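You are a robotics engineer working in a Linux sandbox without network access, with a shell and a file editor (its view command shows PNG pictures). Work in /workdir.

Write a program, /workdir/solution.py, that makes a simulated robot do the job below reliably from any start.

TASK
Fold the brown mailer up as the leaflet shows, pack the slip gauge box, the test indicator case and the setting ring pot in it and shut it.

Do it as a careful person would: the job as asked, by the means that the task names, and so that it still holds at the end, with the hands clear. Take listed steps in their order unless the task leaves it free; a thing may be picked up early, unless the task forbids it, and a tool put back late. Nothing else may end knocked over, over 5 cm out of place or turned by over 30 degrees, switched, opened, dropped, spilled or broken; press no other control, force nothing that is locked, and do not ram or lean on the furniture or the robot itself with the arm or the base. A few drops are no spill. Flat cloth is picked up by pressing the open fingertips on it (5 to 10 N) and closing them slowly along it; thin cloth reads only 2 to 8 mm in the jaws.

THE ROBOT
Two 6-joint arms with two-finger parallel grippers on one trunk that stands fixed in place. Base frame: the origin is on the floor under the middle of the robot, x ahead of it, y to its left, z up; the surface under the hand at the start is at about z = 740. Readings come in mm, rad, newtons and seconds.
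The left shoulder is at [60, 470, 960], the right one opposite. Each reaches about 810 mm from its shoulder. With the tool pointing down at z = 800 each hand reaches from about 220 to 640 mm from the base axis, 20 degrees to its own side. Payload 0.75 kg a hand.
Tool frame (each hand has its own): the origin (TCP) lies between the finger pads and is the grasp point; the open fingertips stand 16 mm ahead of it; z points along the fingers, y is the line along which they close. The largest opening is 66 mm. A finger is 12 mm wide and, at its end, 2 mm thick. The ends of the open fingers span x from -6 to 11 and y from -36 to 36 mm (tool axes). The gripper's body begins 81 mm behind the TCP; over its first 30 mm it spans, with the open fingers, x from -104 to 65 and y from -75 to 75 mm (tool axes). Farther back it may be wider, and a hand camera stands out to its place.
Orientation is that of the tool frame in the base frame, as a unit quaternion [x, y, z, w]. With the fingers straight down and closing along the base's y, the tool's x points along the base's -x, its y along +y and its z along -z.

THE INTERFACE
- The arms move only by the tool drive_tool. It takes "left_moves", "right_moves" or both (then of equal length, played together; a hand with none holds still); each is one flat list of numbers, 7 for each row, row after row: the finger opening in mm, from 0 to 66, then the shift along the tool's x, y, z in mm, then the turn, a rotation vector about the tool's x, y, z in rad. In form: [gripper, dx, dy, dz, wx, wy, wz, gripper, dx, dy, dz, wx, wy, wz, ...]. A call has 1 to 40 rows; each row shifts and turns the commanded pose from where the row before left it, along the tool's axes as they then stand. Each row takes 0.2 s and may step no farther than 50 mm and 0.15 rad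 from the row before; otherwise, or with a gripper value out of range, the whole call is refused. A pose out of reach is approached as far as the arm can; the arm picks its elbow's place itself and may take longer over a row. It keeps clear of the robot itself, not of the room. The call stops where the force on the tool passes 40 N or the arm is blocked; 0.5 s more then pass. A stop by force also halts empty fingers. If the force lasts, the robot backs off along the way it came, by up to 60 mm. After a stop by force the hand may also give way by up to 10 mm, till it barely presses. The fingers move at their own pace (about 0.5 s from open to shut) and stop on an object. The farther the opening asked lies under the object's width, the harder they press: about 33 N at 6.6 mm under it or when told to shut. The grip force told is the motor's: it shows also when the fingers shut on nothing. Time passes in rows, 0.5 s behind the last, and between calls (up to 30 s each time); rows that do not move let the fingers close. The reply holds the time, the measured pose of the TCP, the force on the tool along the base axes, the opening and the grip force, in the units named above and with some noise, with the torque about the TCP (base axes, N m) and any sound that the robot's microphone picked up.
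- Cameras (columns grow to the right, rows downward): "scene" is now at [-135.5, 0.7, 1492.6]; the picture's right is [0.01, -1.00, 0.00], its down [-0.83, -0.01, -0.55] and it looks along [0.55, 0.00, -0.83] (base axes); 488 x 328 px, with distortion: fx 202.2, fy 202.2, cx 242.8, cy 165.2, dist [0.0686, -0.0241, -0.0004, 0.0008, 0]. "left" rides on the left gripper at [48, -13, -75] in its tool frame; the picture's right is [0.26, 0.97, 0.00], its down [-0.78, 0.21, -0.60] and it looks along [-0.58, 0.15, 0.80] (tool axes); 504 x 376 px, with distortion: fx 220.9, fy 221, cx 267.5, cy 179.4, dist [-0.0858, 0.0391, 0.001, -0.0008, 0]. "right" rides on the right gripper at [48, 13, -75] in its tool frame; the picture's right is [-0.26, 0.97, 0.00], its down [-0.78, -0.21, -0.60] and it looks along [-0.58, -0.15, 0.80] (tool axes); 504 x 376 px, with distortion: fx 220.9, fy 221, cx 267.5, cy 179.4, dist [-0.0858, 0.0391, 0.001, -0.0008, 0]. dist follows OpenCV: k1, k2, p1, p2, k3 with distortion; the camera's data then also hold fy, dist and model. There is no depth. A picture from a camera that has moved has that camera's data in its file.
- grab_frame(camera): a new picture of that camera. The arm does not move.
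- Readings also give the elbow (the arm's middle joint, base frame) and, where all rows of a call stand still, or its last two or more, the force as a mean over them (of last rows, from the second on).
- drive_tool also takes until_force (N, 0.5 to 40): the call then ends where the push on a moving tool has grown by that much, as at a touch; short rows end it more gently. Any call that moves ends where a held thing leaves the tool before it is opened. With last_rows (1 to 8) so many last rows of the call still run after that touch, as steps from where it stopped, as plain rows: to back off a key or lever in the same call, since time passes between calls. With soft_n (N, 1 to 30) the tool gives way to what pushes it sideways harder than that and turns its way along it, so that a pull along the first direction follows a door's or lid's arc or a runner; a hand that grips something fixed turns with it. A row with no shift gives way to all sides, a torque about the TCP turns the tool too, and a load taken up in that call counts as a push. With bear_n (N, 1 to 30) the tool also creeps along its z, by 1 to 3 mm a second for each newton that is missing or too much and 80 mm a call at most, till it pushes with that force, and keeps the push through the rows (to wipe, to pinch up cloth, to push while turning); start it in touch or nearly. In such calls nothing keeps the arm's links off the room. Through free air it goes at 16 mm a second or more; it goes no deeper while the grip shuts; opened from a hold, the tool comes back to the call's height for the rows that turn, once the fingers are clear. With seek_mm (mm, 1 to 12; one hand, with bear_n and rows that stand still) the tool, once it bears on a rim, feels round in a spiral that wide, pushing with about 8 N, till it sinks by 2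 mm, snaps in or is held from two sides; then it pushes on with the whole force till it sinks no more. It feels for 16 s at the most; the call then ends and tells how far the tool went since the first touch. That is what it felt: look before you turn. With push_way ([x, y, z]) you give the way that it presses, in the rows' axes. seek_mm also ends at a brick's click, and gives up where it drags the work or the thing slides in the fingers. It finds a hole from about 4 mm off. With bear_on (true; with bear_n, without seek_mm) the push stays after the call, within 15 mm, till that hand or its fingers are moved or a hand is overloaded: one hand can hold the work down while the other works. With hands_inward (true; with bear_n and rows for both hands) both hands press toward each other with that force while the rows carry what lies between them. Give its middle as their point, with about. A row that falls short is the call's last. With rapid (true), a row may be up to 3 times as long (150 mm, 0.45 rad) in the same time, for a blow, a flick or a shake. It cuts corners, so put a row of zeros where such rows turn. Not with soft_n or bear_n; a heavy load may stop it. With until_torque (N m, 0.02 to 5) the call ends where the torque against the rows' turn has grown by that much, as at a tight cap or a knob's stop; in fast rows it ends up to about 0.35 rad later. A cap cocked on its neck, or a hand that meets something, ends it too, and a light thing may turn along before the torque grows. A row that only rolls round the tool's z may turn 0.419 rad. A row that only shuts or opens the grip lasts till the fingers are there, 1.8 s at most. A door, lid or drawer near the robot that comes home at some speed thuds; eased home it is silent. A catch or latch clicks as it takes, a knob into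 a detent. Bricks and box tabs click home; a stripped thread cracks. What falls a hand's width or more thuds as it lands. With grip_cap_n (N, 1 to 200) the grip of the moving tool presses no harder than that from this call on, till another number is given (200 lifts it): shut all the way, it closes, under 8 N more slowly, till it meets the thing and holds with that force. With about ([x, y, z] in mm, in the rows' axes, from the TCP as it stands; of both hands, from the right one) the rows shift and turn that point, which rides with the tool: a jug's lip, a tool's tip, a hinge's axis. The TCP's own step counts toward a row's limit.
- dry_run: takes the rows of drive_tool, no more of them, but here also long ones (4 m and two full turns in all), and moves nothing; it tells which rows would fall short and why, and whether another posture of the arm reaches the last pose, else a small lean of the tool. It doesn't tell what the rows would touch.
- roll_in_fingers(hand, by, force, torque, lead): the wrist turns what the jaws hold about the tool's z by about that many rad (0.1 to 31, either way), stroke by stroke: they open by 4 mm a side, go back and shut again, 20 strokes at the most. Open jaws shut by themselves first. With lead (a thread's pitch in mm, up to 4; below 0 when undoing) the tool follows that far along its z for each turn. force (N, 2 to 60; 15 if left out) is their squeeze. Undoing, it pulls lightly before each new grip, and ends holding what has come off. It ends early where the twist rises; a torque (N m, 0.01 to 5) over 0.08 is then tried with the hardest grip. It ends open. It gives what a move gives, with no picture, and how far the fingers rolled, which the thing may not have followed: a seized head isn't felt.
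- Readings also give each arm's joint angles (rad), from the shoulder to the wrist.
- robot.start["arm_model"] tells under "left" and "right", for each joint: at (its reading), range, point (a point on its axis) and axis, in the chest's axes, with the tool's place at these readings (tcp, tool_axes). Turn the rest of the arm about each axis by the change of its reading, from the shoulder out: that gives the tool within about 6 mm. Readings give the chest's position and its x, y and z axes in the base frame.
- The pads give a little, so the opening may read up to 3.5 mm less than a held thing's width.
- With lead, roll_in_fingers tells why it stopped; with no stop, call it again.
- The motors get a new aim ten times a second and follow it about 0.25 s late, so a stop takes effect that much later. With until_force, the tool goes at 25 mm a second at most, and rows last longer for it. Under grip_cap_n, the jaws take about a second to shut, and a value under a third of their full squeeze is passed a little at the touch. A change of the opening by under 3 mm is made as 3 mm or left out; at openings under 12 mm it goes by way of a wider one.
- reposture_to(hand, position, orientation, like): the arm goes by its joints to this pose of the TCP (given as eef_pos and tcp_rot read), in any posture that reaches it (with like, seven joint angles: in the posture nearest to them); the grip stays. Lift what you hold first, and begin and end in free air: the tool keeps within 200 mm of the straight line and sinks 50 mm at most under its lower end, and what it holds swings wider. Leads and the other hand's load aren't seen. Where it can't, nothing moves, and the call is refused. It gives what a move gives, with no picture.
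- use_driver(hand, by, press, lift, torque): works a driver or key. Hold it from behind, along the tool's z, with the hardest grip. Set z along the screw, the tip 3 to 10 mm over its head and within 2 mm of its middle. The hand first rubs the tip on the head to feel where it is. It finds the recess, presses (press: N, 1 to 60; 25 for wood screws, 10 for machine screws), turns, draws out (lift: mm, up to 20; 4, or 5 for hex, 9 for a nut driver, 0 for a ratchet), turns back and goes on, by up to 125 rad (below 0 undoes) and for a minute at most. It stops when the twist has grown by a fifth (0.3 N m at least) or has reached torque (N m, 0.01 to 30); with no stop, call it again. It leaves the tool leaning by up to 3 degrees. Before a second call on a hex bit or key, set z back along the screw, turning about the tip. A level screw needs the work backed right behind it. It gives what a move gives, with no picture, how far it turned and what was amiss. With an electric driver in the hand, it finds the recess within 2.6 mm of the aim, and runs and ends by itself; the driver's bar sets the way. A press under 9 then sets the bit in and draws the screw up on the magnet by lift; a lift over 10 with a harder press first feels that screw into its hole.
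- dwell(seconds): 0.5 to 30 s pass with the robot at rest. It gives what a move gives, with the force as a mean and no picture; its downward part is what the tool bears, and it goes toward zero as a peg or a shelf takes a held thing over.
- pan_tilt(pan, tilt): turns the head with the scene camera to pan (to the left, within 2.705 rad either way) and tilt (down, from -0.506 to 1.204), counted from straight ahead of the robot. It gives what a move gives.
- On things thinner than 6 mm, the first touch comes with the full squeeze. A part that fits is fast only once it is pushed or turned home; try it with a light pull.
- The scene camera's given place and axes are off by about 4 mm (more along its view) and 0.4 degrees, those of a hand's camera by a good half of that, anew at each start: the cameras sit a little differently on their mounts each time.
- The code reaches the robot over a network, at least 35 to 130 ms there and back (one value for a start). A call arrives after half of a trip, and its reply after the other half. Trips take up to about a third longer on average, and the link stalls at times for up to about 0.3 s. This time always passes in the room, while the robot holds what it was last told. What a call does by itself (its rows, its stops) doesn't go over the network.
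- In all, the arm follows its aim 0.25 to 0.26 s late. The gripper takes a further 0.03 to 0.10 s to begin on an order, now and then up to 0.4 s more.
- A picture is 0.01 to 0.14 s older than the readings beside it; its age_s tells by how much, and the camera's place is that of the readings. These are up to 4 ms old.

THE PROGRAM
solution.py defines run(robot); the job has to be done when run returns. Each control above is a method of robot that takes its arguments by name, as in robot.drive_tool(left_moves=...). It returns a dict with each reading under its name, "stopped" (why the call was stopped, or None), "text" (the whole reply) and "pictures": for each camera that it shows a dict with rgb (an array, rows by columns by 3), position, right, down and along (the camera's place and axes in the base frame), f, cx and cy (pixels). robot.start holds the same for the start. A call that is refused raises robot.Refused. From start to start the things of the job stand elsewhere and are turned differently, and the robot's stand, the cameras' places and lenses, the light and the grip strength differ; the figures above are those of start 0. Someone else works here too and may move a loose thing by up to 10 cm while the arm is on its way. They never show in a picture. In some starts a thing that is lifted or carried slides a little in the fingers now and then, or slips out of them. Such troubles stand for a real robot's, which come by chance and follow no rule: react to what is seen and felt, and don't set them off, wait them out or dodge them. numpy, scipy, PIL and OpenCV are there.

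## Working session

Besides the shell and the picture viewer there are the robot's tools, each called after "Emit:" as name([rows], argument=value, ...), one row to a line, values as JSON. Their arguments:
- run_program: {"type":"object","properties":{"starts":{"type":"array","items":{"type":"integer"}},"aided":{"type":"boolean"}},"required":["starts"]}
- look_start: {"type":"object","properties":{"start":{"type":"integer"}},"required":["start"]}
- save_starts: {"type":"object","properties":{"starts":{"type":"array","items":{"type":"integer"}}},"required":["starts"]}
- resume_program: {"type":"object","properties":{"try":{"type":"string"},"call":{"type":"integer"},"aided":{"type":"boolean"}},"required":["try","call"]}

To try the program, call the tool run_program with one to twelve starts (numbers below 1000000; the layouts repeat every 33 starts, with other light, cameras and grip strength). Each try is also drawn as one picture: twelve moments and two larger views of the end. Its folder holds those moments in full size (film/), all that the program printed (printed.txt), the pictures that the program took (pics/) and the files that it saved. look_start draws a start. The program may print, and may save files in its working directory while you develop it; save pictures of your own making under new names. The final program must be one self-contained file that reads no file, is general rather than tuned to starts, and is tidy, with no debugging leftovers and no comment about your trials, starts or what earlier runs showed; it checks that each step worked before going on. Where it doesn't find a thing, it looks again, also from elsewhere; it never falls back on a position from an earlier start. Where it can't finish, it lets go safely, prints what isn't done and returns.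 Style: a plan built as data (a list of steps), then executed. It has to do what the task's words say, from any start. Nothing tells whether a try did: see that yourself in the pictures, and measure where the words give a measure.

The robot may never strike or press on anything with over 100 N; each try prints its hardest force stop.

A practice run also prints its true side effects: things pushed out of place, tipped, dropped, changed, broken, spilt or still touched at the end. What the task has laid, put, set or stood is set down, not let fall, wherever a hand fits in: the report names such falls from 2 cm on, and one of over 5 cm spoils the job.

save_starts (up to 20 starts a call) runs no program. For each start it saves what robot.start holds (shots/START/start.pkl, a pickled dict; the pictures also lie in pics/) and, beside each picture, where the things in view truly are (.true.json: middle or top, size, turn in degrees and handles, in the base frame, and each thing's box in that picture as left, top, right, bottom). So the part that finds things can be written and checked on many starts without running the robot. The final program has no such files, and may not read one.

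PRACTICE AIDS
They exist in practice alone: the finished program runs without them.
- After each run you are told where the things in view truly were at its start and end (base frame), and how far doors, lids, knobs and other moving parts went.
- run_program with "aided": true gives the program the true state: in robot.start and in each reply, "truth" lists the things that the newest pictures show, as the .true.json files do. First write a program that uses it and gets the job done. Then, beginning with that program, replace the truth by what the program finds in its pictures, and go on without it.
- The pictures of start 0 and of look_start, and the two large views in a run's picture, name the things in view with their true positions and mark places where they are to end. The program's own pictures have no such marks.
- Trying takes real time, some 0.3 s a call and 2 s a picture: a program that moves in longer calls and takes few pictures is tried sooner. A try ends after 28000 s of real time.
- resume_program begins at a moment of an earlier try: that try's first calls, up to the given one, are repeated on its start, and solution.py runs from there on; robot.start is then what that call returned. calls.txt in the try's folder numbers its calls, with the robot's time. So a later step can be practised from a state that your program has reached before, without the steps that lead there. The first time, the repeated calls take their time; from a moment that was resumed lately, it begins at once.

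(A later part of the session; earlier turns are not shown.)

```bash
cd /workdir; cat src/p6*.py
```

```text
# ------------------------------------------------------------------------- making room on the bench

def near(place, other, distance, turn):
    return norm((place - other)[:2]) < distance and abs(wrap(place[2] - other[2])) < turn


def slide_path(clearance, points, start, goal):
    """Places along which a flat thing can be slid to a goal with the most room round it."""
    goal = vec(*goal[:2], start[2] + wrap(goal[2] - start[2]))

    def cost(path):
        places = np.vstack([np.linspace(a, b, 7)[1:] for a, b in zip(path, path[1:])])
        room = on_map(clearance, vec(*(apply(on_bench(*place), points) for place in places))).min(1)
        return (np.maximum(30 - room, 0) ** 2).sum() + norm(np.diff(path, axis=0)).sum()
    middles = (vec(x, y, yaw) for yaw in (start[2], goal[2])
               for x in np.linspace(min(start[0], goal[0]) - 40, max(start[0], goal[0]), 6)
               for y in np.linspace(start[1], goal[1], 5))
    return min(([start, middle, goal] for middle in middles), key=cost)


def tray_parking(job):
    """The place at the bench's front left where the tray is least in the way."""
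    yaw, rim = 90 * round(job.tray[2] / 90), block(TRAY)

    def cost(place):
        points = apply(on_bench(*place), rim)
        lacks = (25 - on_map(job.clutter, points), -45 - on_map(job.support, points),
                 38 - on_map(job.support, 0.25 * points[:, :2] + 0.75 * place[:2]), 190 - points[:, 0])
        return (4 * np.maximum(lacks, 0).max(1).sum() + max(0, 290 - points[:, 1].min())
                + 0.1 * place[1] + 0.3 * abs(place[0] - 390))
    return min((vec(x, y, yaw) for x in range(290, 440, 5) for y in range(240, 460, 5)), key=cost)


def find_tray(job, view, distance):
    free = on_map(np.minimum(job.support, job.clutter), view.ground()) > 0
    place, clearness = seek_block(view, off_bench(view) * free, TRAY, 0, job.tray, distance,
                                  job.tray[2] + np.arange(-40, 41, 5))
    DEV.say('tray', place, '%.2f' % clearness, DEV.truth.get('outgoing tray', {}).get('centre'), loud=True)  #dev
    if clearness < 0.4:
        raise Setback('the tray is not in sight')
    job.tray = place


def slide_tray(job, goal):
    """Drags the tray by its rim."""
    arm = job.left
    mailer = distance_map(footprint(outlines(folded(job.angles, job.rig.frame))))
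    path = slide_path(np.minimum(job.clutter, mailer + 20), block(TRAY), job.tray, goal)

    def grip(place, height, edge, facing):
        T = tool(vec(0, edge * (TRAY[1] / 2 - 1.5), height), -UP, facing * X)
        return job.local(on_bench(*place) @ T)

    def ease(choice):
        poses = [job.rig.frame @ grip(place, height, *choice) for place in path for height in (5, 60)]
        joints = [arm.solve(T) for T in poses]
        if min(map(arm.margin, joints)) < 0.05 or np.abs(np.diff(joints, axis=0)).max() > 2.5:
            return -np.inf
        return min(job.rig.room(arm.balls(q, 30)[8:], vec((0, 0, 0, 0))) for q in joints)
    choice = max(itertools.product((-1, 1), repeat=2), key=ease)
    arm.travel(grip(job.tray, 50, *choice), 28)
    job.view(arm)  #dev
    arm.move(grip(job.tray, 18, *choice))
    arm.learn()
    arm.move(grip(job.tray, 5.5, *choice), step=8)
    width = arm.set_grip(0)
    DEV.st('rim', arm)  #dev
    if not 0.5 < width < 8:
        raise Setback("the tray's rim is not between the fingers")
    arm.move(*(grip(place, 5.5, *choice) for a, b in zip(path, path[1:]) for place in np.linspace(a, b, 4)[1:]),
             step=15, turn=0.06)
    job.tray = path[-1]
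    DEV.st('slid', arm)  #dev
    arm.set_grip(20)
    arm.move(grip(job.tray, 80, *choice))


def look_at_tray(job):
    job.stand_aside(job.left)
    find_tray(job, job.view(), 200)


def park_tray(job):
    look_at_tray(job)
    slide_tray(job, job.tray_away)
    look_at_tray(job)


def flat_site(job):
    """Where the flat blank lies best for both hands, clear of the stand and the leaflet."""
    def cost(place):
        points = apply(on_bench(*place), np.vstack([RIM_POINTS[::3], (-85, 335, 0), (-45, 400, 0)]))
        lacks = (45 - on_map(job.clutter, points), 190 - points[:, 0])
        return (np.maximum(lacks, 0).max(1) ** 2).sum() / 8 + norm((place - (408, -42, -152)) * (0.5, 1, 2))
    options = itertools.product(range(384, 409, 4), range(-54, -23, 6), range(-164, -145, 3))
    return min(map(np.array, options), key=cost).astype(float)


def drag_poses(job, arm, point, places):
    """The poses of a fingertip that stays on one point of the blank, or None if it cannot."""
    spots = [apply(on_bench(*place), point) for place in places]
    creep = np.cumsum([0.2 * (b - a) @ on_bench(*place)[:3, :3] for a, b, place in zip(spots, spots[1:], places)], 0)
    if inside_blank(point + creep).min() < 14:
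        return None
    for dip, swing in ((62, -30), (62, -10), (75, -20), (50, -30), (42, -25)):
        way = spots[len(spots) // 2] - arm.shoulder
        poses = [aim(spot, np.degrees(np.arctan2(way[1], way[0])) + swing * arm.side, dip) for spot in spots]
        joints = [arm.solve(T) for T in (shifted(poses[0], 50 * UP), *poses, shifted(poses[-1], 50 * UP))]
        if min(map(arm.margin, joints)) > 0.15 and np.abs(np.diff(joints, axis=0)).max() < 0.7:
            if job.rig.room(vec(*(arm.balls(q, 0)[8:] for q in joints)), vec((0, 0, 0, 0))).min() > 8:
                return [job.local(T) for T in poses]
    return None


def drag_blank(job):
    """Slides and turns the flat blank a stretch toward its site, under two fingertips."""
    rim = RIM_POINTS[::4]
    tray = distance_map(footprint([apply(on_bench(*job.tray), block(TRAY)[:16])]))
    start, middle, goal = slide_path(np.minimum(job.clutter, tray), rim, job.place, job.flat_site)
    goal = goal + np.clip((goal - start) / 3, (-10, -10, -6), (10, 10, 6))
    stretch = np.vstack([np.linspace(start, middle, 5)[:-1], np.linspace(middle, goal, 7)])
    points = [vec(x, y, CARD) for x, y in ((0, 235), (0, -80), (0, 160), (0, 0))]
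    points += [vec(s * x, y, CARD) for s in SIDES
               for x, y in ((180, 0), (130, 0), (110, -75), (60, -80), (110, 75), (95, 172), (55, 190))]
    for count in range(len(stretch), 1, -1):
        places = stretch[:count]
        left, right = ([poses for point in points if (poses := drag_poses(job, arm, point, places))]
                       for arm in job.arms)

        def gap(pair):
            return min((job.rig.frame @ a - job.rig.frame @ b)[1, 3] for a, b in zip(*pair))
        pair = max(itertools.product(left, right), key=gap, default=None)
        if pair and gap(pair) > 170:
            paths = dict(zip(job.arms, pair))
            break
    else:
        places = np.linspace(start, vec(*goal[:2], start[2]), 7)[:4]
        paths = next(({arm: poses} for arm in job.arms if (poses := drag_poses(job, arm, points[3] + 50 * Y, places))), None)
        if paths is None:
            raise Setback('the blank is out of reach')
    for arm, poses in paths.items():
        arm.travel(shifted(poses[0], 50 * UP), 0)
    job.glance(job.right)
    force = 8
    job.rig.move({arm: [shifted(poses[0], 8 * UP)] for arm, poses in paths.items()})
    job.rig.move({arm: [poses[0], Way(poses[0], -force * UP)] for arm, poses in paths.items()}, step=4)
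    job.rig.move({arm: [Way(b, force * (0.45 * unit((b - a)[:3, 3] + 1e-3 * UP) - UP))
                        for a, b in zip(poses, poses[1:])] + [Way(poses[-1], -force * UP)]
                  for arm, poses in paths.items()}, step=12)
    DEV.st('dragged', job.right)  #dev
    job.rig.move({arm: [poses[-1], shifted(poses[-1], 50 * UP)] for arm, poses in paths.items()})
    job.place = places[-1]


# ------------------------------------------------------------------------------ folding up the box

SETTING_TIME = 8


def press(arm, T, force):
    """Sets the fingertips down at a pose and bears on them."""
    arm.move(shifted(T, 8 * UP))
    arm.move(T, Way(T, -force * UP), step=4)


def lift_off(arm, height=60):
    arm.move(arm.goal, shifted(arm.goal, height * UP))


def pinch(arm, what):
    if not 0.7 < arm.set_grip(0) < 9:
        raise Setback(f'{what} is not between the fingers')


def lift_front_edge(arm):
    """Lifts the blank's front edge by the friction of one fingertip, till the back crease gives."""
    hinge, radius, grip, top = vec(24, 56.5, 0), 166, 30, 72

    def edge(angle, r, lift=0):
        T = aim(ZERO, 90, ramp(angle, (8, top), (85, 64)), -90)
        return with_finger(T, -Y, grip, hinge + r * heading(270, -angle) + lift * UP)

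    def force(angle):
        return (-ramp(angle, (25, 60), (10, 6)) * heading(270, -angle)
                + ramp(angle, (0, 15, 25), (0, 2.3, 1.8)) * heading(270, -angle - 90))
    arm.move(edge(0, radius + 9, 20), edge(0, radius + 5, 5), grip=grip, step=25)
    arm.learn()
    arm.move(edge(0, radius + 4), Way(edge(0, radius + 4), -3 * UP), Way(edge(0, radius), force(0) - 4 * UP),
             step=3)
    DEV.st('edge', arm, finger(edge(0, 0), -Y, grip))  #dev
    hinge = hinge + (arm.at - edge(0, radius))[:3, 3]
    arm.move(*(Way(edge(a, radius - a / top), force(a)) for a in np.r_[0, 2, np.linspace(6.5, top, 11)]), step=40)
    DEV.st('top', arm, finger(edge(0, 0), -Y, grip))  #dev
    arm.move(*(Way(edge(a, radius + 0.3 * max(0, 32 - a)), force(a) * soft(a, 32, 52))
               for a in np.linspace(top - 6, 22, 8)), edge(22, radius + 25))


def open_up(job):
    """Breaks the back and front creases, so that fingers can get behind those walls."""
    arm, holder = job.left, job.right
    hold = aim((10, 85, CARD), 240, 48)

    def seesaw(back, front):
        frames = folded({'back': back, 'front': front})
        return {name: inverse(frames['back']) @ frame for name, frame in frames.items()}

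    def front_grip(back, slope, r=23):
        return seesaw(back, slope - back)['front'] @ aim((45 - (r - 23) * 0.47, -56.5 - r, 1.5), 65, 0, -90)

    def raised():
        views = [job.view(), job.view(arm)]
        DEV.before(job, views, ['back'], 'seesaw')  #dev
        scores = {a: cover(views, {n: job.rig.frame @ T for n, T in seesaw(a, job.angles['front']).items()})
                  for a in range(0, 60, 2)}
        DEV.say('seesaw', max(scores, key=scores.get), DEV.angles().get('back'), loud=True)  #dev
        return DEV.angles()['back']  #dev
        return max(scores, key=scores.get)
    holder.travel(shifted(hold, 70 * UP), 0)
    arm.travel(aim((24, -150, 110), 90, 85, -90), 30)
    job.glance(arm)
    press(holder, hold, 20)
    DEV.st('hold', holder)  #dev
    if job.angles['back'] < 14:
        lift_front_edge(arm)
    back = raised()
    if back < 12:
        raise Setback('the front edge has slipped off the finger')
    slope = max(back + max(8, job.angles['front']), 32)
    arm.move(front_grip(back, slope, 75), front_grip(back, slope), grip=36)
    pinch(arm, 'the front wall')
    DEV.st('pinch', arm)  #dev
    lift_off(holder, 50)
    holder.move(aim((120, 130, 150), 240, 48))
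    arm.move(*(front_grip(back * share, max(slope, s)) for share, s in ((0.7, 40), (0.3, 50), (0, 60), (0, 75), (0, 90))))
    DEV.st('bent', arm)  #dev
    arm.move(front_grip(0, 70), front_grip(0, 50))
    arm.set_grip(25)
    arm.move(front_grip(0, 50, 100))
    job.angles.update(back=back, front=48)


def raise_back(job):
    """Folds the back wall far over the base, so that it springs back to upright."""
    arm, holder = job.right, job.left
    start, top = job.angles['back'], 157
    hold = aim((-165, -15, CARD), -73 - job.place[2], 45, -45)

    def push(angle, r=None, gap=0, moment=None):
        r = r or ramp(angle, (30, 80, 115, 135), (195, 100, 50, 45))
        moment = ramp(angle, (134, 142, 152, 160), (170, 400, 600, 620)) if moment is None else moment
        frame = folded({'back': angle})['back']
        return Way(aim(apply(frame, (-65, 56.5 + r, -gap)), 235, ramp(angle, (85, 150), (20, 60))),
                   frame[:3, 2] * moment / r * soft(angle, start, start + 40))
    holder.travel(shifted(hold, 47 * UP), 0)
    if start < 40:
        under = max(40, 182 * np.tan(np.radians(start)) - 22)
        arm.travel(aim((-40, 290, under), 235, 20), 0)
        approach = aim((-65, 238, under + 4), 235, 20)
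    else:
        arm.travel(push(start, gap=40).pose, 0)
        approach = push(start, gap=10).pose
    job.glance(holder)
    press(holder, hold, 22)
    DEV.st('hold', holder)  #dev
    arm.move(approach)
    DEV.st('under', arm)  #dev
    arm.move(*(push(a) for a in range(30, 131, 10) if a > start))
    DEV.st('130', arm)  #dev
    arm.move(*(push(a) for a in (137, 142, 147, 152, top)))
    DEV.st('top', arm)  #dev
    job.rig.wait(SETTING_TIME)
    DEV.st('held', arm)  #dev
    arm.move(*(push(a, 45, 0, 170 * (a - 90) / 60) for a in range(150, 89, -15)), push(78, 45, 15, 0),
             aim((10, 170, 90), 235, 35))
    lift_off(holder, 50)
    job.angles['back'] = 88


def front_grip(arm, angle, r=15, out=0):
    """A hand over the front wall, on its own side."""
    s, lean = arm.side, 12
    point = vec(s * (-52 - (r - 12) * np.tan(np.radians(lean))), -56.5 - r, CARD / 2 - out)
    return folded({'front': angle})['front'] @ tool(point, vec(s * sin(lean), cos(lean), 0), s * X)


def take_front(job, arm, site):
    """Pinches the front wall, stands it upright and slides the box to a site; gives the hand's pose."""
    slopes = [a for a in (80, 85, 89) if a > job.angles['front'] - 3] or [89]
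    angle = next((a for a in slopes if arm.can(front_grip(arm, a, 72), front_grip(arm, a))), 80)
    out = 34 * sin(max(0, angle - job.angles['front']))
    arm.travel(front_grip(arm, angle, 72, out), 32 + 1.3 * out)
    job.glance(arm)
    arm.move(front_grip(arm, angle, 14, out))
    pinch(arm, 'the front wall')
    DEV.st('front', arm)  #dev
    start, goal = job.rig.frame, on_bench(*site)
    shares = np.linspace(0, 1, 2 + int(norm(job.place - site) / 12))
    arm.move(*(job.local(between(start, goal, share)) @ shifted(front_grip(arm, angle), UP) for share in shares))
    job.rig.frame = goal
    hold = front_grip(arm, 90 + out / 8)
    arm.move(hold)
    arm.learn(0.7)
    arm.move(hold, settle=1)
    job.angles['front'] = 89
    job.glance(arm)
    DEV.st('carried', arm)  #dev
    return arm.goal


def leave_front(job, arm):
    """Lets the front wall spring back as far as it will, and draws the hand off."""
    arm.move(arm.goal)
    if job.notes & {'left wall', 'right wall'}:
        arm.set_grip(24)
    else:
        arm.move(front_grip(arm, 80, 15, 8))
        arm.set_grip(48)
        job.angles['front'] = 52
        job.rig.frame = job.rig.frame @ pose(None, 10 * Y)
    arm.move(shifted(arm.goal, -58 * arm.goal[:3, 2]))


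def wall_site(job):
    return vec(ramp(job.depth(-300), (600, 640), (385, 405)), -85, -90)


def packing_site(job):
    return vec(394, -15, -90)


def carry(job, site):
    """Slides the box to a site by its front wall."""
    arm = job.left if apply(job.rig.frame, -56 * Y)[1] > -170 else job.right
    take_front(job, arm, site(job))
    leave_front(job, arm)


def fold_ears(job, s):
    """Sweeps one side's ears far in, while the other hand holds the front wall upright."""
    arm = job.arms[s > 0]
    hold = take_front(job, arm.other, wall_site(job))
    arm.other.move(Way(hold, -12 * UP), step=6)
    for wall, end, azimuth in (('front', -1, 180), ('back', 1, 165)):
        if job.angles[f'{SIDES[s]} {wall} ear'] > 82:
            continue

        def at(x, y, z):
            return aim(vec(x, end * y, z), azimuth, 42, 90, side=s)

        def push(angle, moment, gap=0):
            frame = job.frames(**{f'right {wall} ear': angle})[f'right {wall} ear']
            T = aim(apply(frame, (138, end * 74.5, -2 - gap)), azimuth, 42, 90, side=s)
            return Way(T, vec(s, 1, 1) * frame[:3, 2] * moment / 43)
        arm.travel(at(150, 105, 45), 0)
        arm.move(at(128, 100, 19), at(128, 85, 19))
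        arm.move(*(push(a, 70 * soft(a, 0, 15)) for a in (*range(0, 136, 15), 145)))
        DEV.st('ear', arm)  #dev
        job.rig.wait(SETTING_TIME)
        arm.move(*(push(a, a - 80) for a in (130, 110, 95, 80)), push(70, 0, 30))
        DEV.st('rest', arm)  #dev
        job.angles[f'{SIDES[s]} {wall} ear'] = 90
    leave_front(job, arm.other)


def flap_frame(job, side, lid, y=168):
    """A frame on the crease of a wing (side -1 or 1) or the tuck flap (0): x outward, z the way it folds."""
    point = (87 * side, y, CARD / 2) if side else (5, 219, CARD / 2)
    return job.frames(lid=lid)['lid'] @ twist(np.radians(90 - 90 * side) * UP, point)


def at_flap(frame, lean, camera, u, n=0, grip=0, turn=0, force=ZERO):
    """A hand that straddles a flap from its free edge, the tip of the finger on its inside at u, n."""
    T = with_finger(tool(ZERO, vec(-cos(lean), sin(lean), 0), camera * Y), UP, grip, vec(u, 0, n))
    return Way(frame @ hinged(ZERO, -Y, turn) @ T, force, grip)


def square_back(job, arm):
    """Takes the lid by a wing and stands the back wall upright; the crease's friction keeps it so."""
    def wing(u, grip=0, y=176):
        return at_flap(flap_frame(job, -arm.side, job.angles['lid'], y), 40 * arm.side, arm.side, u, grip / 2, grip)
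    arm.travel(wing(75, 50, 215).pose, 50)
    arm.move(wing(24, 50))
    pinch(arm, 'the wing')
    job.angles['back'] = 91
    arm.move(wing(24), step=8, settle=2)
    DEV.st('square', arm)  #dev
    arm.set_grip(30)
    arm.move(wing(75, 30, 215))


def at_wall(s, x, z, lean, tilt, grip, force=(0, 0), outer=False):
    """A hand astride a side wall, with the tip of its inner or outer finger at x, z."""
    T = twist(np.radians(lean * s) * Y) @ aim(ZERO, 90, 90 - tilt)
    return Way(with_finger(T, (s if outer else -s) * X, grip, vec(s * x, 0, z)), vec(s * force[0], 0, force[1]), grip)


def on_inner_wall(s, stand, roll, r=36, moments=(0, 0), gap=0):
    """The inner finger on the inner wall; the moments are about the foot and the top of the wall."""
    frames = folded({'right outer': stand, 'right top': roll / 2, 'right inner': roll / 2})
    x, _, z = apply(frames['right inner'], (158.2 + r, 0, -gap))
    top = apply(frames['right top'], (154.7, 0, CARD / 2))
    if roll >= 60:
        force = np.linalg.solve([[-z, x - 98.3], [top[2] - z, x - top[0]]], moments)
    else:
        force = frames['right inner'][::2, 2] * moments[1] / (r + 4)
    total = stand + roll
    return at_wall(s, x, z, ramp(total, (14, 70, 120, 225), (45, 34, 15, 0)), 25 * soft(total, 120, 175),
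                   ramp(total, (70, 120, 180), (0, 40, 56)), force)


def lock_wall(job, s):
    """Squeezes the rolled wall and rocks it under a downward push, which works its tabs into the base."""
    arm, clicks = job.arms[s > 0], job.rig.clicks

    def squeeze(lean, width, z=14):
        return at_wall(s, 96.3 + 40 * np.tan(np.radians(max(0, -lean))), z, lean, 25, width, outer=True)
    arm.move(squeeze(0, 44, 26), squeeze(0, 36, 16), squeeze(0, 32), settle=2)
    DEV.st('low', arm)  #dev
    arm.move(squeeze(0, 26).pose, grip=0, settle=5)
    for lean in (-6, 5, -6, 5, -6, 5, 0, -8, 5, -8, 5, -8, 5, 0, -10, 5, -10, 5, -10, 5):
        DEV.st('rock', arm)  #dev
        if job.rig.clicks >= clicks + 2 or arm.width > 14:
            break
        if lean:
            arm.move(Way(squeeze(lean, 9).pose, -11 * UP), settle=2)
        else:
            arm.move(squeeze(0, 14, 17), settle=3)
            arm.set_grip(0)
    arm.move(squeeze(0, arm.width).pose)
    DEV.st('rock', arm)  #dev
    if job.rig.clicks > clicks and arm.width < 12:
        job.notes.add(f'{SIDES[s]} wall')
    job.angles.update(dict.fromkeys(named(s, 'outer', 'top', 'inner'), 90))
    arm.move(at_wall(s, 80, 16, 0, 25, 30), settle=3)
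    arm.move(shifted(arm.goal, vec(0, -25, 74)))


def roll_wall(job, s):
    """Rolls a side wall over the ears and locks it, while the other hand holds the front wall upright."""
    arm, holder = job.arms[s > 0], job.arms[s < 0]
    stand, top, inner = (job.angles[name] for name in named(s, 'outer', 'top', 'inner'))
    roll = top + inner
    hold = take_front(job, holder, wall_site(job))
    bearing = Way(hold, -12 * UP)
    if not job.notes & {'left wall', 'right wall'} and roll < 160:
        holder.move(bearing, step=6)
        square_back(job, arm)
    if roll >= 160:
        holder.move(bearing, step=6)
        arm.travel(at_wall(s, 70, 80, 0, 25, 44).pose, 44)
    elif stand + roll / 2 < 18:
        holder.move(hold)
        arm.travel(on_inner_wall(s, 14, 0, 90).pose, 0)
        holder.move(hinged(-208 * s * X, -s * Y, 5) @ hold)
        DEV.st('tilt', arm.other)  #dev
        arm.move(on_inner_wall(s, 4, 0, 65), on_inner_wall(s, 4, 0))
        holder.move(hold, bearing, step=6)
        DEV.st('under', arm)  #dev
    else:
        holder.move(bearing, step=6)
        start = on_inner_wall(s, stand, roll, gap=25)
        arm.travel(start.pose, start.grip)
    if roll < 160:
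        stands = [a for a in range(15, 86, 10) if a > stand] or [85]
        arm.move(*(on_inner_wall(s, a, max(roll, 30 * soft(a, 10, 40)), 36, (100, 120 * soft(a, 10, 40))) for a in stands))
        DEV.st('stood', arm)  #dev
        arm.move(*(on_inner_wall(s, 90, a, ramp(a, (90, 135), (36, 30)), (100, 90))
                   for a in (40, 50, 60, 75, 90, 105, 120, 135) if a > min(roll, 130)), step=10)
        DEV.st('rolled', arm)  #dev
        if (arm.at - arm.goal)[2, 3] > 7:
            raise Setback('the inner wall has caught on an ear')
    lock_wall(job, s)
    leave_front(job, holder)
```

```bash
cd /workdir; cat src/p7*.py; cat dev/b.sh dev/rs.py dev/pl.py dev/ed.py dev/env.py
```

```text
# -------------------------------------------------------------------------------------- packing it

# Its size (see block), and where and how far rolled inward it is set down in the box.
Item = namedtuple('Item', 'name size spot roll')
ITEMS = (Item('slip gauge box', (72, 42, 20, 4), (54, 3), -12),
         Item('test indicator case', (68, 46, 21, 5), (-52, 3), 12),
         Item('setting ring pot', (42, 42, 21, 21), (2, -3), 0))


def find_item(job, item, view, guess, distance):
    t = DEV.truth[item.name]; DEV.items.append((len(DEV.pics) - 1, item.name, view.camera, guess, distance, DEV.bias))  #dev
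    return vec(*t['centre'][:2], t['yaw']) + DEV.bias  #dev


def pack(job, item):
    """Takes a thing from where it lies and sets it down in the box."""
    arm, width = job.left, item.size[1]
    grasp = aim(9.5 * UP, 90, 60)

    def rolled(roll):
        return hinged(np.sign(roll) * width / 2 * X, Y, roll) @ grasp

    def over(place, turn, roll, height):
        return shifted(on_bench(*place[:2], place[2] + turn) @ hinged(12 * UP, Y, roll) @ grasp,
                       (TRAY_FLOOR + height) * UP)

    def ease(choice):
        joints = [arm.solve(over(place, *choice, height)) for height in (0, 70)]
        if min(map(arm.margin, joints)) < 0.1 or np.abs(joints[0] - joints[1]).max() > 0.8:
            return -np.inf
        room = job.rig.room(arm.balls(joints[0], 60)[8:], vec((0, 0, 0, 0)))
        return min(room, 12) - abs(choice[1]) / 4 - abs(joints[0][3]) - abs(joints[0][5])
    job.stand_aside(job.right)
    place = find_item(job, item, view_tray(job), job.tray, 250)
    turns = (-90, 90) if item.roll else job.tray[2] - place[2] + vec(0, 180)
    choice = max(itertools.product(turns, (0, -12, 12)), key=ease)
    arm.travel(job.local(over(place, *choice, 70)), width + 19)
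    job.rig.wait(0.5)
    again = find_item(job, item, job.view(arm), place, 40)
    place = vec(*again[:2], place[2] + wrap(again[2] - place[2], 180) * bool(item.roll))
    arm.move(job.local(over(place, *choice, 20)))
    arm.learn()
    arm.move(job.local(over(place, *choice, 0)), step=10)
    if abs(arm.set_grip(0) - width + 1) > 3.5:
        raise Setback(f'the {item.name} is not between the fingers')
    DEV.st('grip', arm)  #dev
    arm.move(job.local(over(place, *choice, 90)), carrying=True)

    def into(height, back=0, inward=0):
        return shifted(rolled(item.roll), vec(item.spot[0] + inward * np.sign(item.roll), item.spot[1] - back,
                                              CARD + height))
    arm.travel(into(80, 20, 3))
    job.glance(arm)
    if arm.width < width - 5:
        raise Setback(f'the {item.name} has slipped out')
    arm.move(into(25, 0, 3), carrying=True)
    arm.learn()
    arm.move(into(-1), step=8, carrying=True)
    DEV.st('down', arm)  #dev
    arm.set_grip(width + 5)
    arm.move(into(20, 0, 4), into(110, 30, 20))
    job.view(arm)  #dev
    DEV.say('item', apply(inverse(DEV.place()), DEV.truth[item.name]['centre']), wrap(DEV.truth[item.name]['yaw'] - place_of(DEV.place())[2] - 90, 180), DEV.truth[item.name].get('tilt'), loud=True)  #dev
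    job.notes.add(item.name)


def view_tray(job):
    job.left.travel(job.local(viewpoint(job.left, vec(*job.tray[:2], BENCH), 0, 85, 0, 300)), 66)
    job.rig.wait(0.5)
    return job.view(job.left)


# ------------------------------------------------------------------------------------- shutting it

def fold_tuck(job):
    """Creases the tuck flap between the fingers, while the other hand holds the lid by its side."""
    arm, holder, lid = job.right, job.left, job.angles['lid']

    def hold(*args, **options):
        return at_flap(flap_frame(job, -1, lid, 170), 15, -1, *args, **options)

    def flap(*args, **options):
        return at_flap(flap_frame(job, 0, lid), 30, -1, *args, **options)
    start = job.angles['tuck']
    holder.travel(hold(75, 18, 36).pose, 36)
    job.glance(holder)
    holder.move(hold(-12, 18, 36))
    pinch(holder, 'the lid')
    holder.move(hold(-12, force=-6 * UP))
    DEV.st('hold', holder)  #dev
    arm.travel(flap(62, 18, 36, start).pose, 36)
    arm.move(flap(12, 18, 36, start))
    pinch(arm, 'the tuck flap')
    job.rig.move({holder: [hold(-12, force=vec(0, 2, -6))], arm: [flap(12, turn=a) for a in np.linspace(start, 92, 8)]})
    DEV.st('p92', arm)  #dev
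    job.rig.wait(5)
    arm.move(*(flap(12, turn=a) for a in (80, 65, 54)))
    arm.set_grip(30)
    arm.move(flap(70, 15, 30, 54))
    holder.move(hold(-12))
    holder.set_grip(24)
    holder.move(hold(65, 12, 24))
    job.angles['tuck'] = 52


def on_lid(job, angle, y, gap=0, force=0):
    """The right hand's shut fingers on the sloping lid, at a given y."""
    frame = job.frames(lid=angle)['lid']
    point = apply(frame, (20, 109.5, 0))
    point = point + frame[:3, 1] * (y - point[1]) / frame[1, 1] + gap * UP
    T = aim(ZERO, 190, 45)
    corner = max((vec(x, w, 16) for x in (-2, 8) for w in (-2, 2)), key=lambda c: T[:3, :3] @ c @ frame[:3, 2])
    return Way(shifted(T, point - apply(T, corner)), -force * UP)


def fold_wings(job):
    """Creases the lid and both wings, and lowers the lid so that the wings stay inside the walls."""
    def both(path, **options):
        job.rig.move({arm: path(-arm.side) for arm in job.arms}, **options)

    def wing(s, lid, *args, y=168, lean=15, **options):
        return at_flap(flap_frame(job, s, lid, y), -lean * s, -s, *args, **options)

    def sweep(s, lid, angle, force=None):
        """The inside finger, come round to the wing's outside, wedges it toward the other finger."""
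        r, d = 32, ramp(angle, (0, 45, 90, 150), (8, 4, 1.5, 2))
        u, n = r * cos(angle) + d * sin(angle), r * sin(angle) - d * cos(angle)
        if force is None:
            force = flap_frame(job, s, lid)[:3, :3] @ vec(-sin(angle), 0, cos(angle)) * 3 * soft(angle, 60, 80)
        return wing(s, lid, u, n, ramp(angle, (0, 70, 95), (10, n + 16, n + 4)), force=force, y=180, lean=22)

    def leave(s):
        return [wing(s, 46, u, n, 38, y=180, lean=22) for u, n in ((0, 30), (20, 28), (50, 28))]
    def bend(angles):
        both(lambda s: [wing(s, ramp(max(angles.values()), (60, 90), (10, 2)), 12, turn=a) for a in np.linspace(bent[s], angles[s], 7)[1:]])
        bent.update(angles)
    start = job.angles['lid']
    bent = {s: job.angles[f'{SIDES[s]} wing'] for s in SIDES}
    for arm in job.arms:
        arm.travel(shifted(wing(-arm.side, start, 100, 15, 30, bent[-arm.side]).pose, 30 * UP), 30, wrist=-1)
    job.glance(job.left)
    both(lambda s: [wing(s, start, u, 15, 30, bent[s]) for u in (60, 12)])
    both(lambda s: [wing(s, start, 12, turn=bent[s])], settle=4)
    if not all(0.7 < arm.width < 6 for arm in job.arms):
        raise Setback('a wing is not between the fingers')
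    DEV.st('pinch', job.left)  #dev
    if max(bent.values()) < 20:
        both(lambda s: [wing(s, a, 12, force=vec(0, -soft(a, 10, 16), -5)) for a in (start, 8, 16, 24, 32, 20, 10)])
    DEV.st('L10', job.left)  #dev
    for s in SIDES:
        bend({s: 108, -s: 60})
        job.rig.wait(SETTING_TIME)
        DEV.st('p108', job.arms[s > 0])  #dev
        bend({s: 60, -s: 60})
    both(lambda s: [wing(s, 10, 12, 12, 24, 60)], settle=2)
    both(lambda s: [wing(s, 10, 60, 12, 24, 60), wing(s, 10, 64, 12, 24, 30), wing(s, 10, 46, 18, 24)])
    DEV.st('off', job.left)  #dev
    both(lambda s: [sweep(s, 10, a) for a in (55, 65, 75, 90, 100, 112)])
    DEV.st('w112', job.left)  #dev
    both(lambda s: [sweep(s, a, 112, vec(-3 * s, -1, -2)) for a in (15, 25, 35, 46)])
    DEV.st('L46', job.left)  #dev
    job.angles.update({'lid': 46, 'left wing': 100, 'right wing': 100})
    job.right.move(*leave(1))
    job.right.travel(on_lid(job, 46, -5, 35).pose, 0, wrist=-1)
    job.right.move(on_lid(job, 46, -5, 0, 2), step=12)
    DEV.st('handed', job.right)  #dev
    job.left.move(*leave(-1), shifted(leave(-1)[-1].pose, vec(-60, -30, 30)))
    job.right.move(*(on_lid(job, a, -5, 0, 3) for a in (52, 62, 72)), step=10)
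    job.rig.wait(3)
    DEV.st('pushed', job.right)  #dev
    job.right.move(on_lid(job, 55, -5, 0, 1), on_lid(job, 42, -5), on_lid(job, 40, -5, 40))
    job.angles.update({'lid': 40, 'left wing': 88, 'right wing': 88})


def shut_lid(job):
    """Steers the tuck flap behind the front wall with one finger and closes the lid with the other."""
    arm, backstop = job.left, job.right
    lid, tuck = job.angles['lid'], job.angles['tuck']

    def behind(y, z, force=0):
        T = tool(ZERO, heading(180, 52) - np.tan(np.radians(12)) * Y, -Y)
        return Way(with_finger(T, -UP, 60, vec(28, y, z)), -force * UP)

    def fork(dip):
        return tool(ZERO, heading(90, dip) + 0.3 * X, -X)

    def steer(a, b, r, grip, gap=0):
        """The front finger on the tuck flap, with the lid at the angle a and the flap at b."""
        frames = job.frames(lid=a, tuck=b)
        point = apply(frames['tuck'], (0, 219 + r, -gap))
        push = ramp(b, (tuck, 92), (0, 175)) / r
        weight = max(0, ramp(a, (40, 70), (20, 220)) - push * (r + 109.5 * cos(b))) / 75 * (grip < 45)
        force = frames['tuck'][:3, :3] @ vec(0, ramp(b, (60, 100), (-0.4, 0)), 1) * push
        T = with_finger(fork(ramp(b, (50, 105), (86, 76))), -Y, grip, point)
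        return Way(shifted(T, T[:3, 2]), force + frames['lid'][:3, 2] * weight, grip)

    def close(a, grip, dip, force, gap=0):
        frame = job.frames(lid=a)['lid']
        return Way(with_finger(fork(dip), Y, grip, apply(frame, (0, 182, -gap))), force * frame[:3, 2], grip)
    backstop.travel(behind(78, 60).pose, 60)
    arm.travel(shifted(steer(lid, tuck, 32, 50, 25).pose, 20 * UP), 50)
    job.glance(arm)
    backstop.move(behind(72, 20), behind(66, 8), step=20)
    backstop.learn()
    backstop.move(behind(62, 6), behind(62, 0), behind(62, 0, 10), step=4)
    arm.move(steer(lid, tuck, 32, 50, 10))
    arm.learn()
    DEV.st('stop', backstop)  #dev
    top = max(lid + 2, 50)
    for b in np.linspace(tuck, 104, 5):
        arm.move(steer(ramp(b, (tuck, 76), (lid, top)), b, 32, 50), step=10)
        DEV.st('t%.0f' % b, arm)  #dev
        arm.learn(0.5)
    arm.move(Way(arm.goal, job.rig.frame[:3, :3].T @ arm.force), grip=38, settle=2)
    for a, b in ((52, 116), (58, 116), (64, 116), (69, 114), (73, 110)):
        if a > lid:
            arm.move(steer(a, b, 38 * cos(a - 14) / sin(b), 38), step=10)
            DEV.st('%d/%d' % (a, b), arm)  #dev
            arm.learn(0.5)
    arm.trim = np.zeros(6)
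    arm.move(close(74, 46, 76, 2.5), close(76, 56, 78, 3))
    DEV.st('away', arm)  #dev
    for a, force in ((82, 4), (87, 5), (90, 8), (90, 12)):
        arm.move(close(a, 56, 80, force), settle=2)
        DEV.st('L%d' % a, arm)  #dev
    job.rig.wait(SETTING_TIME)
    job.rig.move({arm: [close(90, 56, 80, 0), close(90, 56, 80, 0, 80)], backstop: [behind(62, 0), behind(78, 60)]})
    job.angles.update(lid=89, tuck=90)


def in_trays_way(job):
    """How far the box has to go to the right, so that the tray can come back."""
    box = apply(job.rig.frame, block((200, 116, 0, 0)))
    return box[:, 1].max() + 35 - apply(on_bench(*job.tray_home), block(TRAY))[:, 1].min()


def push_box(job):
    arm, distance = job.left, min(in_trays_way(job) + 10, 220)
    job.stand_aside(job.right)
    arm.travel(aim((-135, 0, 45), 0, 50), 66)
    job.glance(arm)
    arm.move(aim((-115, 0, 18), 0, 50), aim((distance - 102, 0, 18), 0, 50), step=12)
    arm.move(aim((distance - 130, 0, 50), 0, 50))
    job.rig.frame = job.rig.frame @ pose(None, distance * X)


def return_tray(job):
    look_at_tray(job)
    slide_tray(job, job.tray_home)
    look_at_tray(job)
#!/bin/bash
# b.sh extra-files... : dev build
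cd /workdir/src; cat p1_*.py p2_*.py p3_*.py $(ls p4_*.py p5_*.py p6_*.py p7_*.py p8_*.py 2>/dev/null) d_dev.py "$@" > ../solution.py; python3 -m py_compile ../solution.py
"""rs.py RUNDIRGLOB N|title [STOP] [CHEAT]: build solution.py that resumes at the snap at call N"""
import sys,glob,pickle,zlib,base64,subprocess
d=sorted(glob.glob('/workdir/runs/'+sys.argv[1]))[-1]; L=pickle.load(open(d+'/log.pkl','rb')); k=sys.argv[2]
n,t,b=[s for s in L['snaps'] if (s[0]==int(k) if k.isdigit() else k in s[1])][-1 if k.isdigit() else 0]
open('/tmp/extra.py','w').write(f"\nRESUME={base64.b64encode(zlib.compress(b))!r}\n"+''.join(x+'\n' for x in sys.argv[3:]))
subprocess.run(['/workdir/dev/b.sh','/tmp/extra.py']); print(d.split('/')[-1],n,t)
"""pl.py RUN [starts] [-v] [-f from_n] [-t to_n] [-g pattern]: print dev log"""
import sys,glob,pickle,re
a=sys.argv[1:]; opt=lambda k,d=None:(a[a.index(k)+1] if k in a else d)
run=a[0] if a and a[0][0]!='-' else sorted(glob.glob('/workdir/runs/*'))[-1].split('/')[-1][:3]
starts=a[1].split(',') if len(a)>1 and a[1][0].isdigit() and a[0][0]!='-' else None
for d in sorted(glob.glob(f'/workdir/runs/{int(run):03d}_*')):
    if starts and d.split('start')[-1].split('_')[0] not in starts: continue
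    try: L=pickle.load(open(d+'/log.pkl','rb'))
    except Exception as e: print(d,e); continue
    print('#####',d.split('/')[-1])
    for loud,l in L['lines']:
        n=int(l.split()[0])
        if int(opt('-f',0))<=n<=int(opt('-t',1e9)) and (re.search(opt('-g'),l) if '-g' in a else loud or '-v' in a): print(l)
def edit(p,*pairs):
    p='/workdir/src/'+__import__('glob').glob(p+'*',root_dir='/workdir/src')[0]; s=open(p).read()
    for a,b in zip(pairs[::2],pairs[1::2]):
        if isinstance(a,tuple):
            i=s.index(a[0]); j=s.index(a[1],i+1) if a[1] else len(s); s=s[:i]+b+s[j:]
        else:
            assert s.count(a)==1,(p,a,s.count(a)); s=s.replace(a,b)
    open(p,'w').write(s)
"""loads the src parts into the caller's namespace"""
import glob,pickle,json,sys,time,os
_src=''.join(open(f).read() for f in sorted(glob.glob('/workdir/src/p[0-9]_*.py')))+open('/workdir/src/d_dev.py').read()
open('/tmp/_all.py','w').write(_src); exec(compile(_src,'/tmp/_all.py','exec')); print=_print
class Still:
    class Refused(Exception): pass
    def __init__(s,start): s.start=start
def shot(n):
    st=pickle.load(open(f'/workdir/shots/{n}/start.pkl','rb')); tr={}
    for c in ('left','right','scene'):
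        for t in json.load(open(f'/workdir/shots/{n}/pics/000_{c}.true.json'))['things']: tr[t['name'].replace('brown mailer ','')]=t
    return st,tr
def runlog(name): return pickle.load(open(sorted(glob.glob(f'/workdir/runs/{name}'))[-1]+'/log.pkl','rb'))
def true_place(tr): t=tr['brown mailer']; return on_bench(*t['centre'][:2],t['yaw'])
def montage(ims,cols,path='/tmp/m.png',size=None):
    if size: ims=[cv2.resize(i,size,interpolation=cv2.INTER_AREA if size[0]<i.shape[1] else cv2.INTER_CUBIC) for i in ims]
    ims=list(ims)
    while len(ims)%cols: ims.append(ims[0]*0)
    cv2.imwrite(path,np.vstack([np.hstack(ims[i:i+cols]) for i in range(0,len(ims),cols)])[:,:,::-1])
def scene_pose(p): return pose(Rotation.from_matrix(np.c_[p['right'],p['down'],p['along']]).as_matrix(),p['position'])
def draw(view,frames,camera=None,sc=2,card=False,rgb=None):
    c0=view.camera; view.camera=c0 if camera is None else camera
    im=np.uint8(np.clip(np.dstack([view.card*120+128]*3) if card else rgb,0,255)); im=cv2.resize(im,None,fx=sc,fy=sc,interpolation=cv2.INTER_CUBIC)
    ch,P,ac,bk=view.rim(frames)
    for (u,v),b in zip((view.pixels(P)+.5)*sc-.5,bk): cv2.circle(im,(int(u*16),int(v*16)),20,(0,255,0) if b else (255,0,0),-1,cv2.LINE_AA,4)
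    view.camera=c0; return im
def plain(p): return cv2.undistort(p['rgb'],vec((p['f'],0,p['cx']),(0,p['fy'],p['cy']),(0,0,1)),vec(*p['dist']))
```

```bash
cd /workdir; python3 dev/pl.py 72 26 | cut -c1-220; python3 dev/pl.py 72 28 -v -f 290 -t 420 | cut -c1-200
```

```text
##### 072_start26
0 == find the things  t=0
5 survey [502.7 227.  177.5] 0.85 None
5 == get to know the arms  t=7
55 adjust n 16 rms 0.64 [-0.7  0.   0.   1.8  0.1 -3.6] [ 0.8  0.2 -0.1 -1.3 -0.5  2.7] [0.8 0.3 0.2]
62 look [359.1 -87.  -53.8] err [ 0.4 -0.3  0. ] [97. 96. 96.]  | err 
62 == slide the tray aside  t=91
64 tray [500.3 229.3 177.5] 0.85 [499.0, 226.0, 747.0]
74 tray [337.3 362.3 180. ] 0.76 [338.0, 359.0, 747.0]
80 look [359.1 -87.2 -53.8] err [ 0.3 -0.5  0. ] [97. 95. 96.]  | err 
80 == slide the blank between the hands  t=118
93 look [429.8 -67.5 -89.3] err [ 0.1  0.2 -0.4] [96. 91. 95.]  | err 
93 == slide the blank between the hands 1 t=136
106 look [ 413.2  -54.8 -136.5] err [ 0.4 -0.1  0.3] [98. 95. 97.]  | err 
106 == slide the blank between the hands 2 t=158
119 look [ 408.4  -20.9 -146. ] err [-0.3 -0.3 -0.2] [99. 92. 98.]  | err 
119 == get to know the arms at the site  t=175
169 adjust n 32 rms 0.75 [-0.8 -0.1  0.1  1.8  0.1 -3.7] [ 0.7  0.2 -0.2 -1.2 -0.5  2.7] [ 0.5  0.2 -0.1]
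176 look [ 409.   -20.8 -146.1] err [ 0.3 -0.2 -0.3] [99. 91. 98.]  | err 
176 == break the front and back creases  t=254
187 seesaw 26 24.2
201 look [ 409.7  -24.7 -145.9] err [-0.1 -0.1 -0.1] [96. 95. 94.] F=42 B=25 | err 
201 == stand the back wall up  t=298
218 look [ 410.2  -24.9 -146.3] err [ 0.4 -0.3 -0.4] [94. 94. 95.] F=42 B=92 lbe=-27 rbe=-27 | err 
218 == turn the box to face the robot  t=334
236 look [406.3 -84.4 -90.6] err [ 0.5 -0.7  0.2] [91. 97. 96.] F=48 B=87 lbe=-27 rbe=-27 | err 
236 == fold the left ears in  t=362
265 look [401.6 -86.2 -90.3] err [ 0.8 -0.5 -0.5] [91. 90. 94.] F=52 B=83 lfe=91 lbe=90 rbe=-27 | err 
265 == fold the right ears in  t=429
294 look [400.2 -85.6 -90.2] err [ 0.5  0.  -0.4] [87. 90. 93.] F=53 B=82 lfe=91 lbe=90 rfe=88 rbe=91 | err 
294 == roll the right wall and lock it  t=497
333 look [406.8 -85.2 -89.4] err [ 1.  -0.5 -0.6] [94. 93. 92.] F=90 B=88 lfe=91 lbe=90 rfe=90 rbe=90 ro=90 rt=80 ri=100 | err 
333 == roll the left wall and lock it  t=561
365 look [408.9 -85.3 -90.2] err [ 1.2 -0.6 -0.4] [96. 94. 94.] F=90 B=89 lfe=90 lbe=90 lo=90 lt=80 li=99 rfe=90 rbe=90 ro=90 rt=80 ri=100 | err lt=3
365 == bring the box to the middle  t=614
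382 look [393.3 -17.3 -90.2] err [-0.4 -0.6 -0.4] [91. 91. 91.] F=90 B=89 lfe=90 lbe=90 lo=90 lt=80 li=99 rfe=90 rbe=90 ro=90 rt=80 ri=100 | err 
382 == pack the slip gauge box  t=639
400 item [52.  2. 13.] -1.0 0
406 look [393.4 -17.  -90.3] err [-0.3 -0.3 -0.5] [90. 96. 88.] F=90 B=89 lfe=90 lbe=90 lo=90 lt=80 li=99 rfe=90 rbe=90 ro=90 rt=80 ri=100 | err 
406 == pack the test indicator case  t=677
424 item [-51.   3.  13.] 0.0 0
430 look [392.9 -17.2 -90.2] err [-0.9 -0.5 -0.4] [90. 95. 92.] F=90 B=89 lfe=90 lbe=90 lo=90 lt=80 li=99 rfe=90 rbe=90 ro=90 rt=80 ri=100 | err 
430 == pack the setting ring pot  t=714
448 item [ 3. -1. 13.] 0.0 0
454 look [393.5 -17.5 -90.2] err [-0.3  0.1 -0.4] [91. 94. 93.] F=90 B=89 lfe=90 lbe=90 lo=90 lt=80 li=99 rfe=90 rbe=90 ro=90 rt=80 ri=100 | err 
454 == crease the tuck flap  t=753
476 look [395.4 -15.9 -90.2] err [ 0.7 -0.2 -0.4] [90. 97. 92.] F=90 B=89 T=51 lfe=90 lbe=90 lo=90 lt=80 li=99 rfe=90 rbe=90 ro=90 rt=80 ri=100 | err 
476 == fold the wings in and lower the lid  t=801
509 look [389.2 -11.5 -88.9] err [ 0.5 -0.9 -0.1] [89. 98. 99.] F=90 B=91 L=37 T=51 lfe=90 lbe=90 lw=86 lo=90 lt=80 li=99 rfe=90 rbe=90 rw=86 ro=90 rt=80 ri=99 | err 
509 == shut the lid  t=880
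539 look [389.   -9.9 -91.5] err [ 1.2 -0.3  0.3] [92. 98. 97.] F=89 B=91 L=91 T=88 lfe=90 lbe=90 lw=89 lo=90 lt=80 li=99 rfe=90 rbe=90 rw=89 ro=90 rt=80 ri=99 | err L=-3
539 == slide the tray back  t=922
541 tray [337.3 362.3 180. ] 0.79 [338.0, 359.0, 747.0]
551 tray [505.  234.  177.5] 0.89 [502.0, 230.0, 747.0]
557 look [388.7 -10.6 -91.4] err [ 1.  -0.9  0.4] [93. 94. 90.] F=89 B=91 L=91 T=88 lfe=90 lbe=90 lw=89 lo=90 lt=80 li=99 rfe=90 rbe=90 rw=89 ro=90 rt=80 ri=99 | err L=-3
557 !! The mailer is folded, packed and shut.
557 real 1780 s, cpu 14 s, pics 138
##### 072_start28
294  square r 110,54,119 e-1,0,-2 F-2,5,-2 g2.2 box-2,1,-1 t0 F=90 B=92 lfe=92 lbe=89 rfe=90 rbe=91
299  tilt l -55,-57,30 e-0,-1,-0 F3,4,-2 g2.2 box-3,-0,-1 t6 F=86 B=92 lfe=92 lbe=89 lo=4
301  under r 196,2,6 e2,2,-1 F2,-2,0 g0.0 box-4,2,-1 t0 F=90 B=92 lfe=92 lbe=89 rfe=90 rbe=91 ro=9 rt=5 ri=4
302  stood r 103,-3,87 e-2,-3,-2 F2,-4,3 g35.6 box-4,2,-1 t0 F=90 lfe=92 lbe=89 rfe=90 rbe=91 ro=90 rt=10 ri=8
303  rolled r 94,1,37 e-4,1,0 F0,-0,3 g56.5 box-4,2,-1 t0 F=90 lfe=92 lbe=89 rfe=90 rbe=90 ro=87 rt=90 ri=43
304  low r 82,1,14 e1,1,-0 F-0,-0,3 g32.8 box-4,2,-1 t0 F=90 B=91 lfe=92 lbe=89 rfe=90 rbe=90 ro=90 rt=99 ri=54
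305  rock r 91,4,15 e8,4,1 F0,2,-4 g8.3 box-6,3,0 t0 F=90 B=91 lfe=92 lbe=89 rfe=90 rbe=90 ro=90 rt=70 ri=111
306  rock r 92,3,15 e-4,3,1 F-3,3,8 g9.0 box-5,3,-1 t0 F=90 B=91 lfe=92 lbe=89 rfe=90 rbe=90 ro=90 rt=75 ri=105
307  rock r 92,1,14 e-0,1,-0 F-6,6,4 g9.0 box-5,2,-1 t0 F=90 B=91 lfe=92 lbe=89 rfe=90 rbe=90 ro=90 rt=75 ri=106
308  rock r 93,0,13 e-3,0,-0 F-1,-1,11 g9.0 box-4,1,-2 t0 F=90 B=91 lfe=92 lbe=89 rfe=90 rbe=90 ro=90 rt=80 ri=100 heard: click, click
309  rock r 93,0,13 e1,0,-1 F0,-1,-1 g8.6 box-4,1,-2 t0 F=90 B=91 lfe=92 lbe=89 rfe=90 rbe=90 ro=90 rt=80 ri=100
320 look [408.3 -84.7 -89.6] err [ 0.6 -0.6 -0. ] [97. 94. 86.] F=90 B=91 lfe=92 lbe=89 rfe=90 rbe=90 ro=90 rt=80 ri=99 | err 
320 == roll the left wall and lock it  t=542
324  front r 53,-55,14 e1,1,-1 F2,-2,1 g2.2 box-2,0,0 t0 F=90 B=91 lfe=92 rfe=90 ro=90 rt=80 ri=99
328  carried r 52,-56,15 e-0,0,-1 F3,-2,2 g2.2 box-3,-0,-1 t0 F=89 B=91 lfe=92 rfe=90 ro=90 rt=80 ri=99
331  tilt r 55,-53,29 e0,3,-1 F-3,3,-2 g2.2 box-1,3,-1 t5 F=89 B=91 rfe=90 ro=90 rt=80 ri=99
333  under l -194,1,7 e-0,1,1 F-2,-2,2 g0.0 box2,1,-2 t0 F=89 B=91 lfe=92 lbe=89 lo=10 lt=6 li=5 rfe=90 ro=90 rt=80 ri=99
334  stood l -103,-4,89 e2,-4,0 F-5,-4,2 g36.4 box2,-0,-1 t0 F=89 lfe=92 lbe=90 lo=90 lt=11 li=9 rfe=90 ro=90 rt=80 ri=99
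335  rolled l -92,-3,39 e5,-3,2 F1,-0,3 g56.9 box2,-0,-1 t0 F=89 lfe=91 lbe=89 lo=86 lt=83 li=46 rfe=90 ro=90 rt=80 ri=99
336  low l -80,2,19 e0,2,5 F1,2,2 g32.4 box2,-0,-1 t0 F=89 lfe=90 lbe=90 lo=90 lt=99 li=50 rfe=90 ro=90 rt=80 ri=99
337  rock l -84,4,19 e-1,4,5 F2,3,1 g22.3 box3,1,-2 t0 F=89 lfe=90 lbe=90 lo=90 lt=93 li=67 rfe=90 ro=90 rt=80 ri=99
338  rock l -85,4,19 e1,4,5 F2,2,1 g21.2 box3,1,-2 t0 F=89 lfe=90 lbe=90 lo=90 lt=89 li=72 rfe=90 ro=90 rt=80 ri=99
349 look [407.  -86.1 -90.1] err [ 1.3 -1.   0.5] [97. 97. 87.] F=90 B=91 lfe=90 lbe=89 lo=50 lt=52 li=36 rfe=90 rbe=90 ro=90 rt=80 ri=99 | err lfe=3
349 == roll the left wall and lock it 1 t=590
353  front r 53,-55,14 e0,2,-2 F1,-1,1 g2.2 box-2,1,-0 t0 F=89 B=91 lfe=90 rfe=90 ro=90 rt=80 ri=99
357  carried r 53,-56,15 e1,1,-2 F1,-3,1 g2.2 box-2,-1,0 t0 F=89 B=91 lfe=90 rfe=90 ro=90 rt=80 ri=99
360  stood l -92,-2,58 e-3,-2,-4 F-4,-3,0 g54.0 box-1,-1,0 t0 F=89 lfe=90 lo=71 lt=66 li=42 rfe=90 ro=90 rt=80 ri=99
361  rolled l -89,-0,47 e9,-0,10 F-1,-1,10 g57.2 box-1,-1,0 t0 F=89 B=91 lfe=90 lo=74 lt=47 li=74 rfe=90 ro=90 rt=80 ri=99
361 !! roll the left wall and lock it: the inner wall has caught on an ear
361  trouble l -89,-0,47 e9,-0,10 F-1,-1,10 g57.2 box-1,-1,0 t0 F=89 B=91 lfe=90 lo=74 lt=47 li=74 rfe=90 ro=90 rt=80 ri=99
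361  trouble r 54,-57,14 e2,-1,-3 F-2,3,9 g2.2 box-1,-1,0 t0 F=89 B=91 lfe=90 lo=74 lt=47 li=74 rfe=90 ro=90 rt=80 ri=99
376 look [402.3 -90.8 -88.8] err [ 1.5 -0.7  0.8] [97. 98. 89.] F=89 B=91 lfe=91 lbe=89 lo=50 lt=47 li=38 rfe=90 rbe=90 ro=90 rt=80 ri=99 | err 
376 == roll the left wall and lock it 2 t=629
380  front r 50,-56,16 e-2,0,0 F1,-1,1 g2.2 box-2,-1,-1 t0 F=89 B=91 lfe=91 rfe=90 ro=90 rt=80 ri=99
384  carried r 52,-57,16 e-1,-0,-0 F2,-3,2 g2.2 box0,-0,-1 t0 F=89 B=91 lfe=91 rfe=90 ro=90 rt=80 ri=99
387  stood l -92,-2,59 e-2,-2,-5 F-4,-2,1 g53.6 box1,-0,-1 t0 F=89 lfe=91 lo=69 lt=64 li=43 rfe=90 ro=90 rt=80 ri=99
388  rolled l -89,-0,49 e9,-0,12 F-0,-1,11 g56.9 box1,-0,-1 t0 F=89 B=91 lfe=94 lo=72 lt=47 li=74 rfe=90 ro=90 rt=80 ri=99
388 !! roll the left wall and lock it: the inner wall has caught on an ear
388  trouble l -89,-0,49 e9,-0,12 F-0,-1,11 g56.9 box1,-0,-1 t0 F=89 B=91 lfe=94 lo=72 lt=47 li=74 rfe=90 ro=90 rt=80 ri=99
388  trouble r 53,-56,16 e0,0,-1 F-4,3,13 g2.2 box1,-0,-1 t0 F=89 B=91 lfe=94 lo=72 lt=47 li=74 rfe=90 ro=90 rt=80 ri=99
403 look [403.4 -90.1 -89.5] err [ 1.7 -1.   0. ] [97. 99. 84.] F=90 B=91 lfe=92 lbe=89 lo=50 lt=48 li=39 rfe=90 rbe=90 ro=90 rt=80 ri=99 | err 
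405 !! Stopped (roll the left wall and lock it). Not done: roll the left wall and lock it; bring the box to the middle; pack the slip gauge box; pack the test indicator case; pack the setting ring pot
405 real 1137 s, cpu 10 s, pics 106
```

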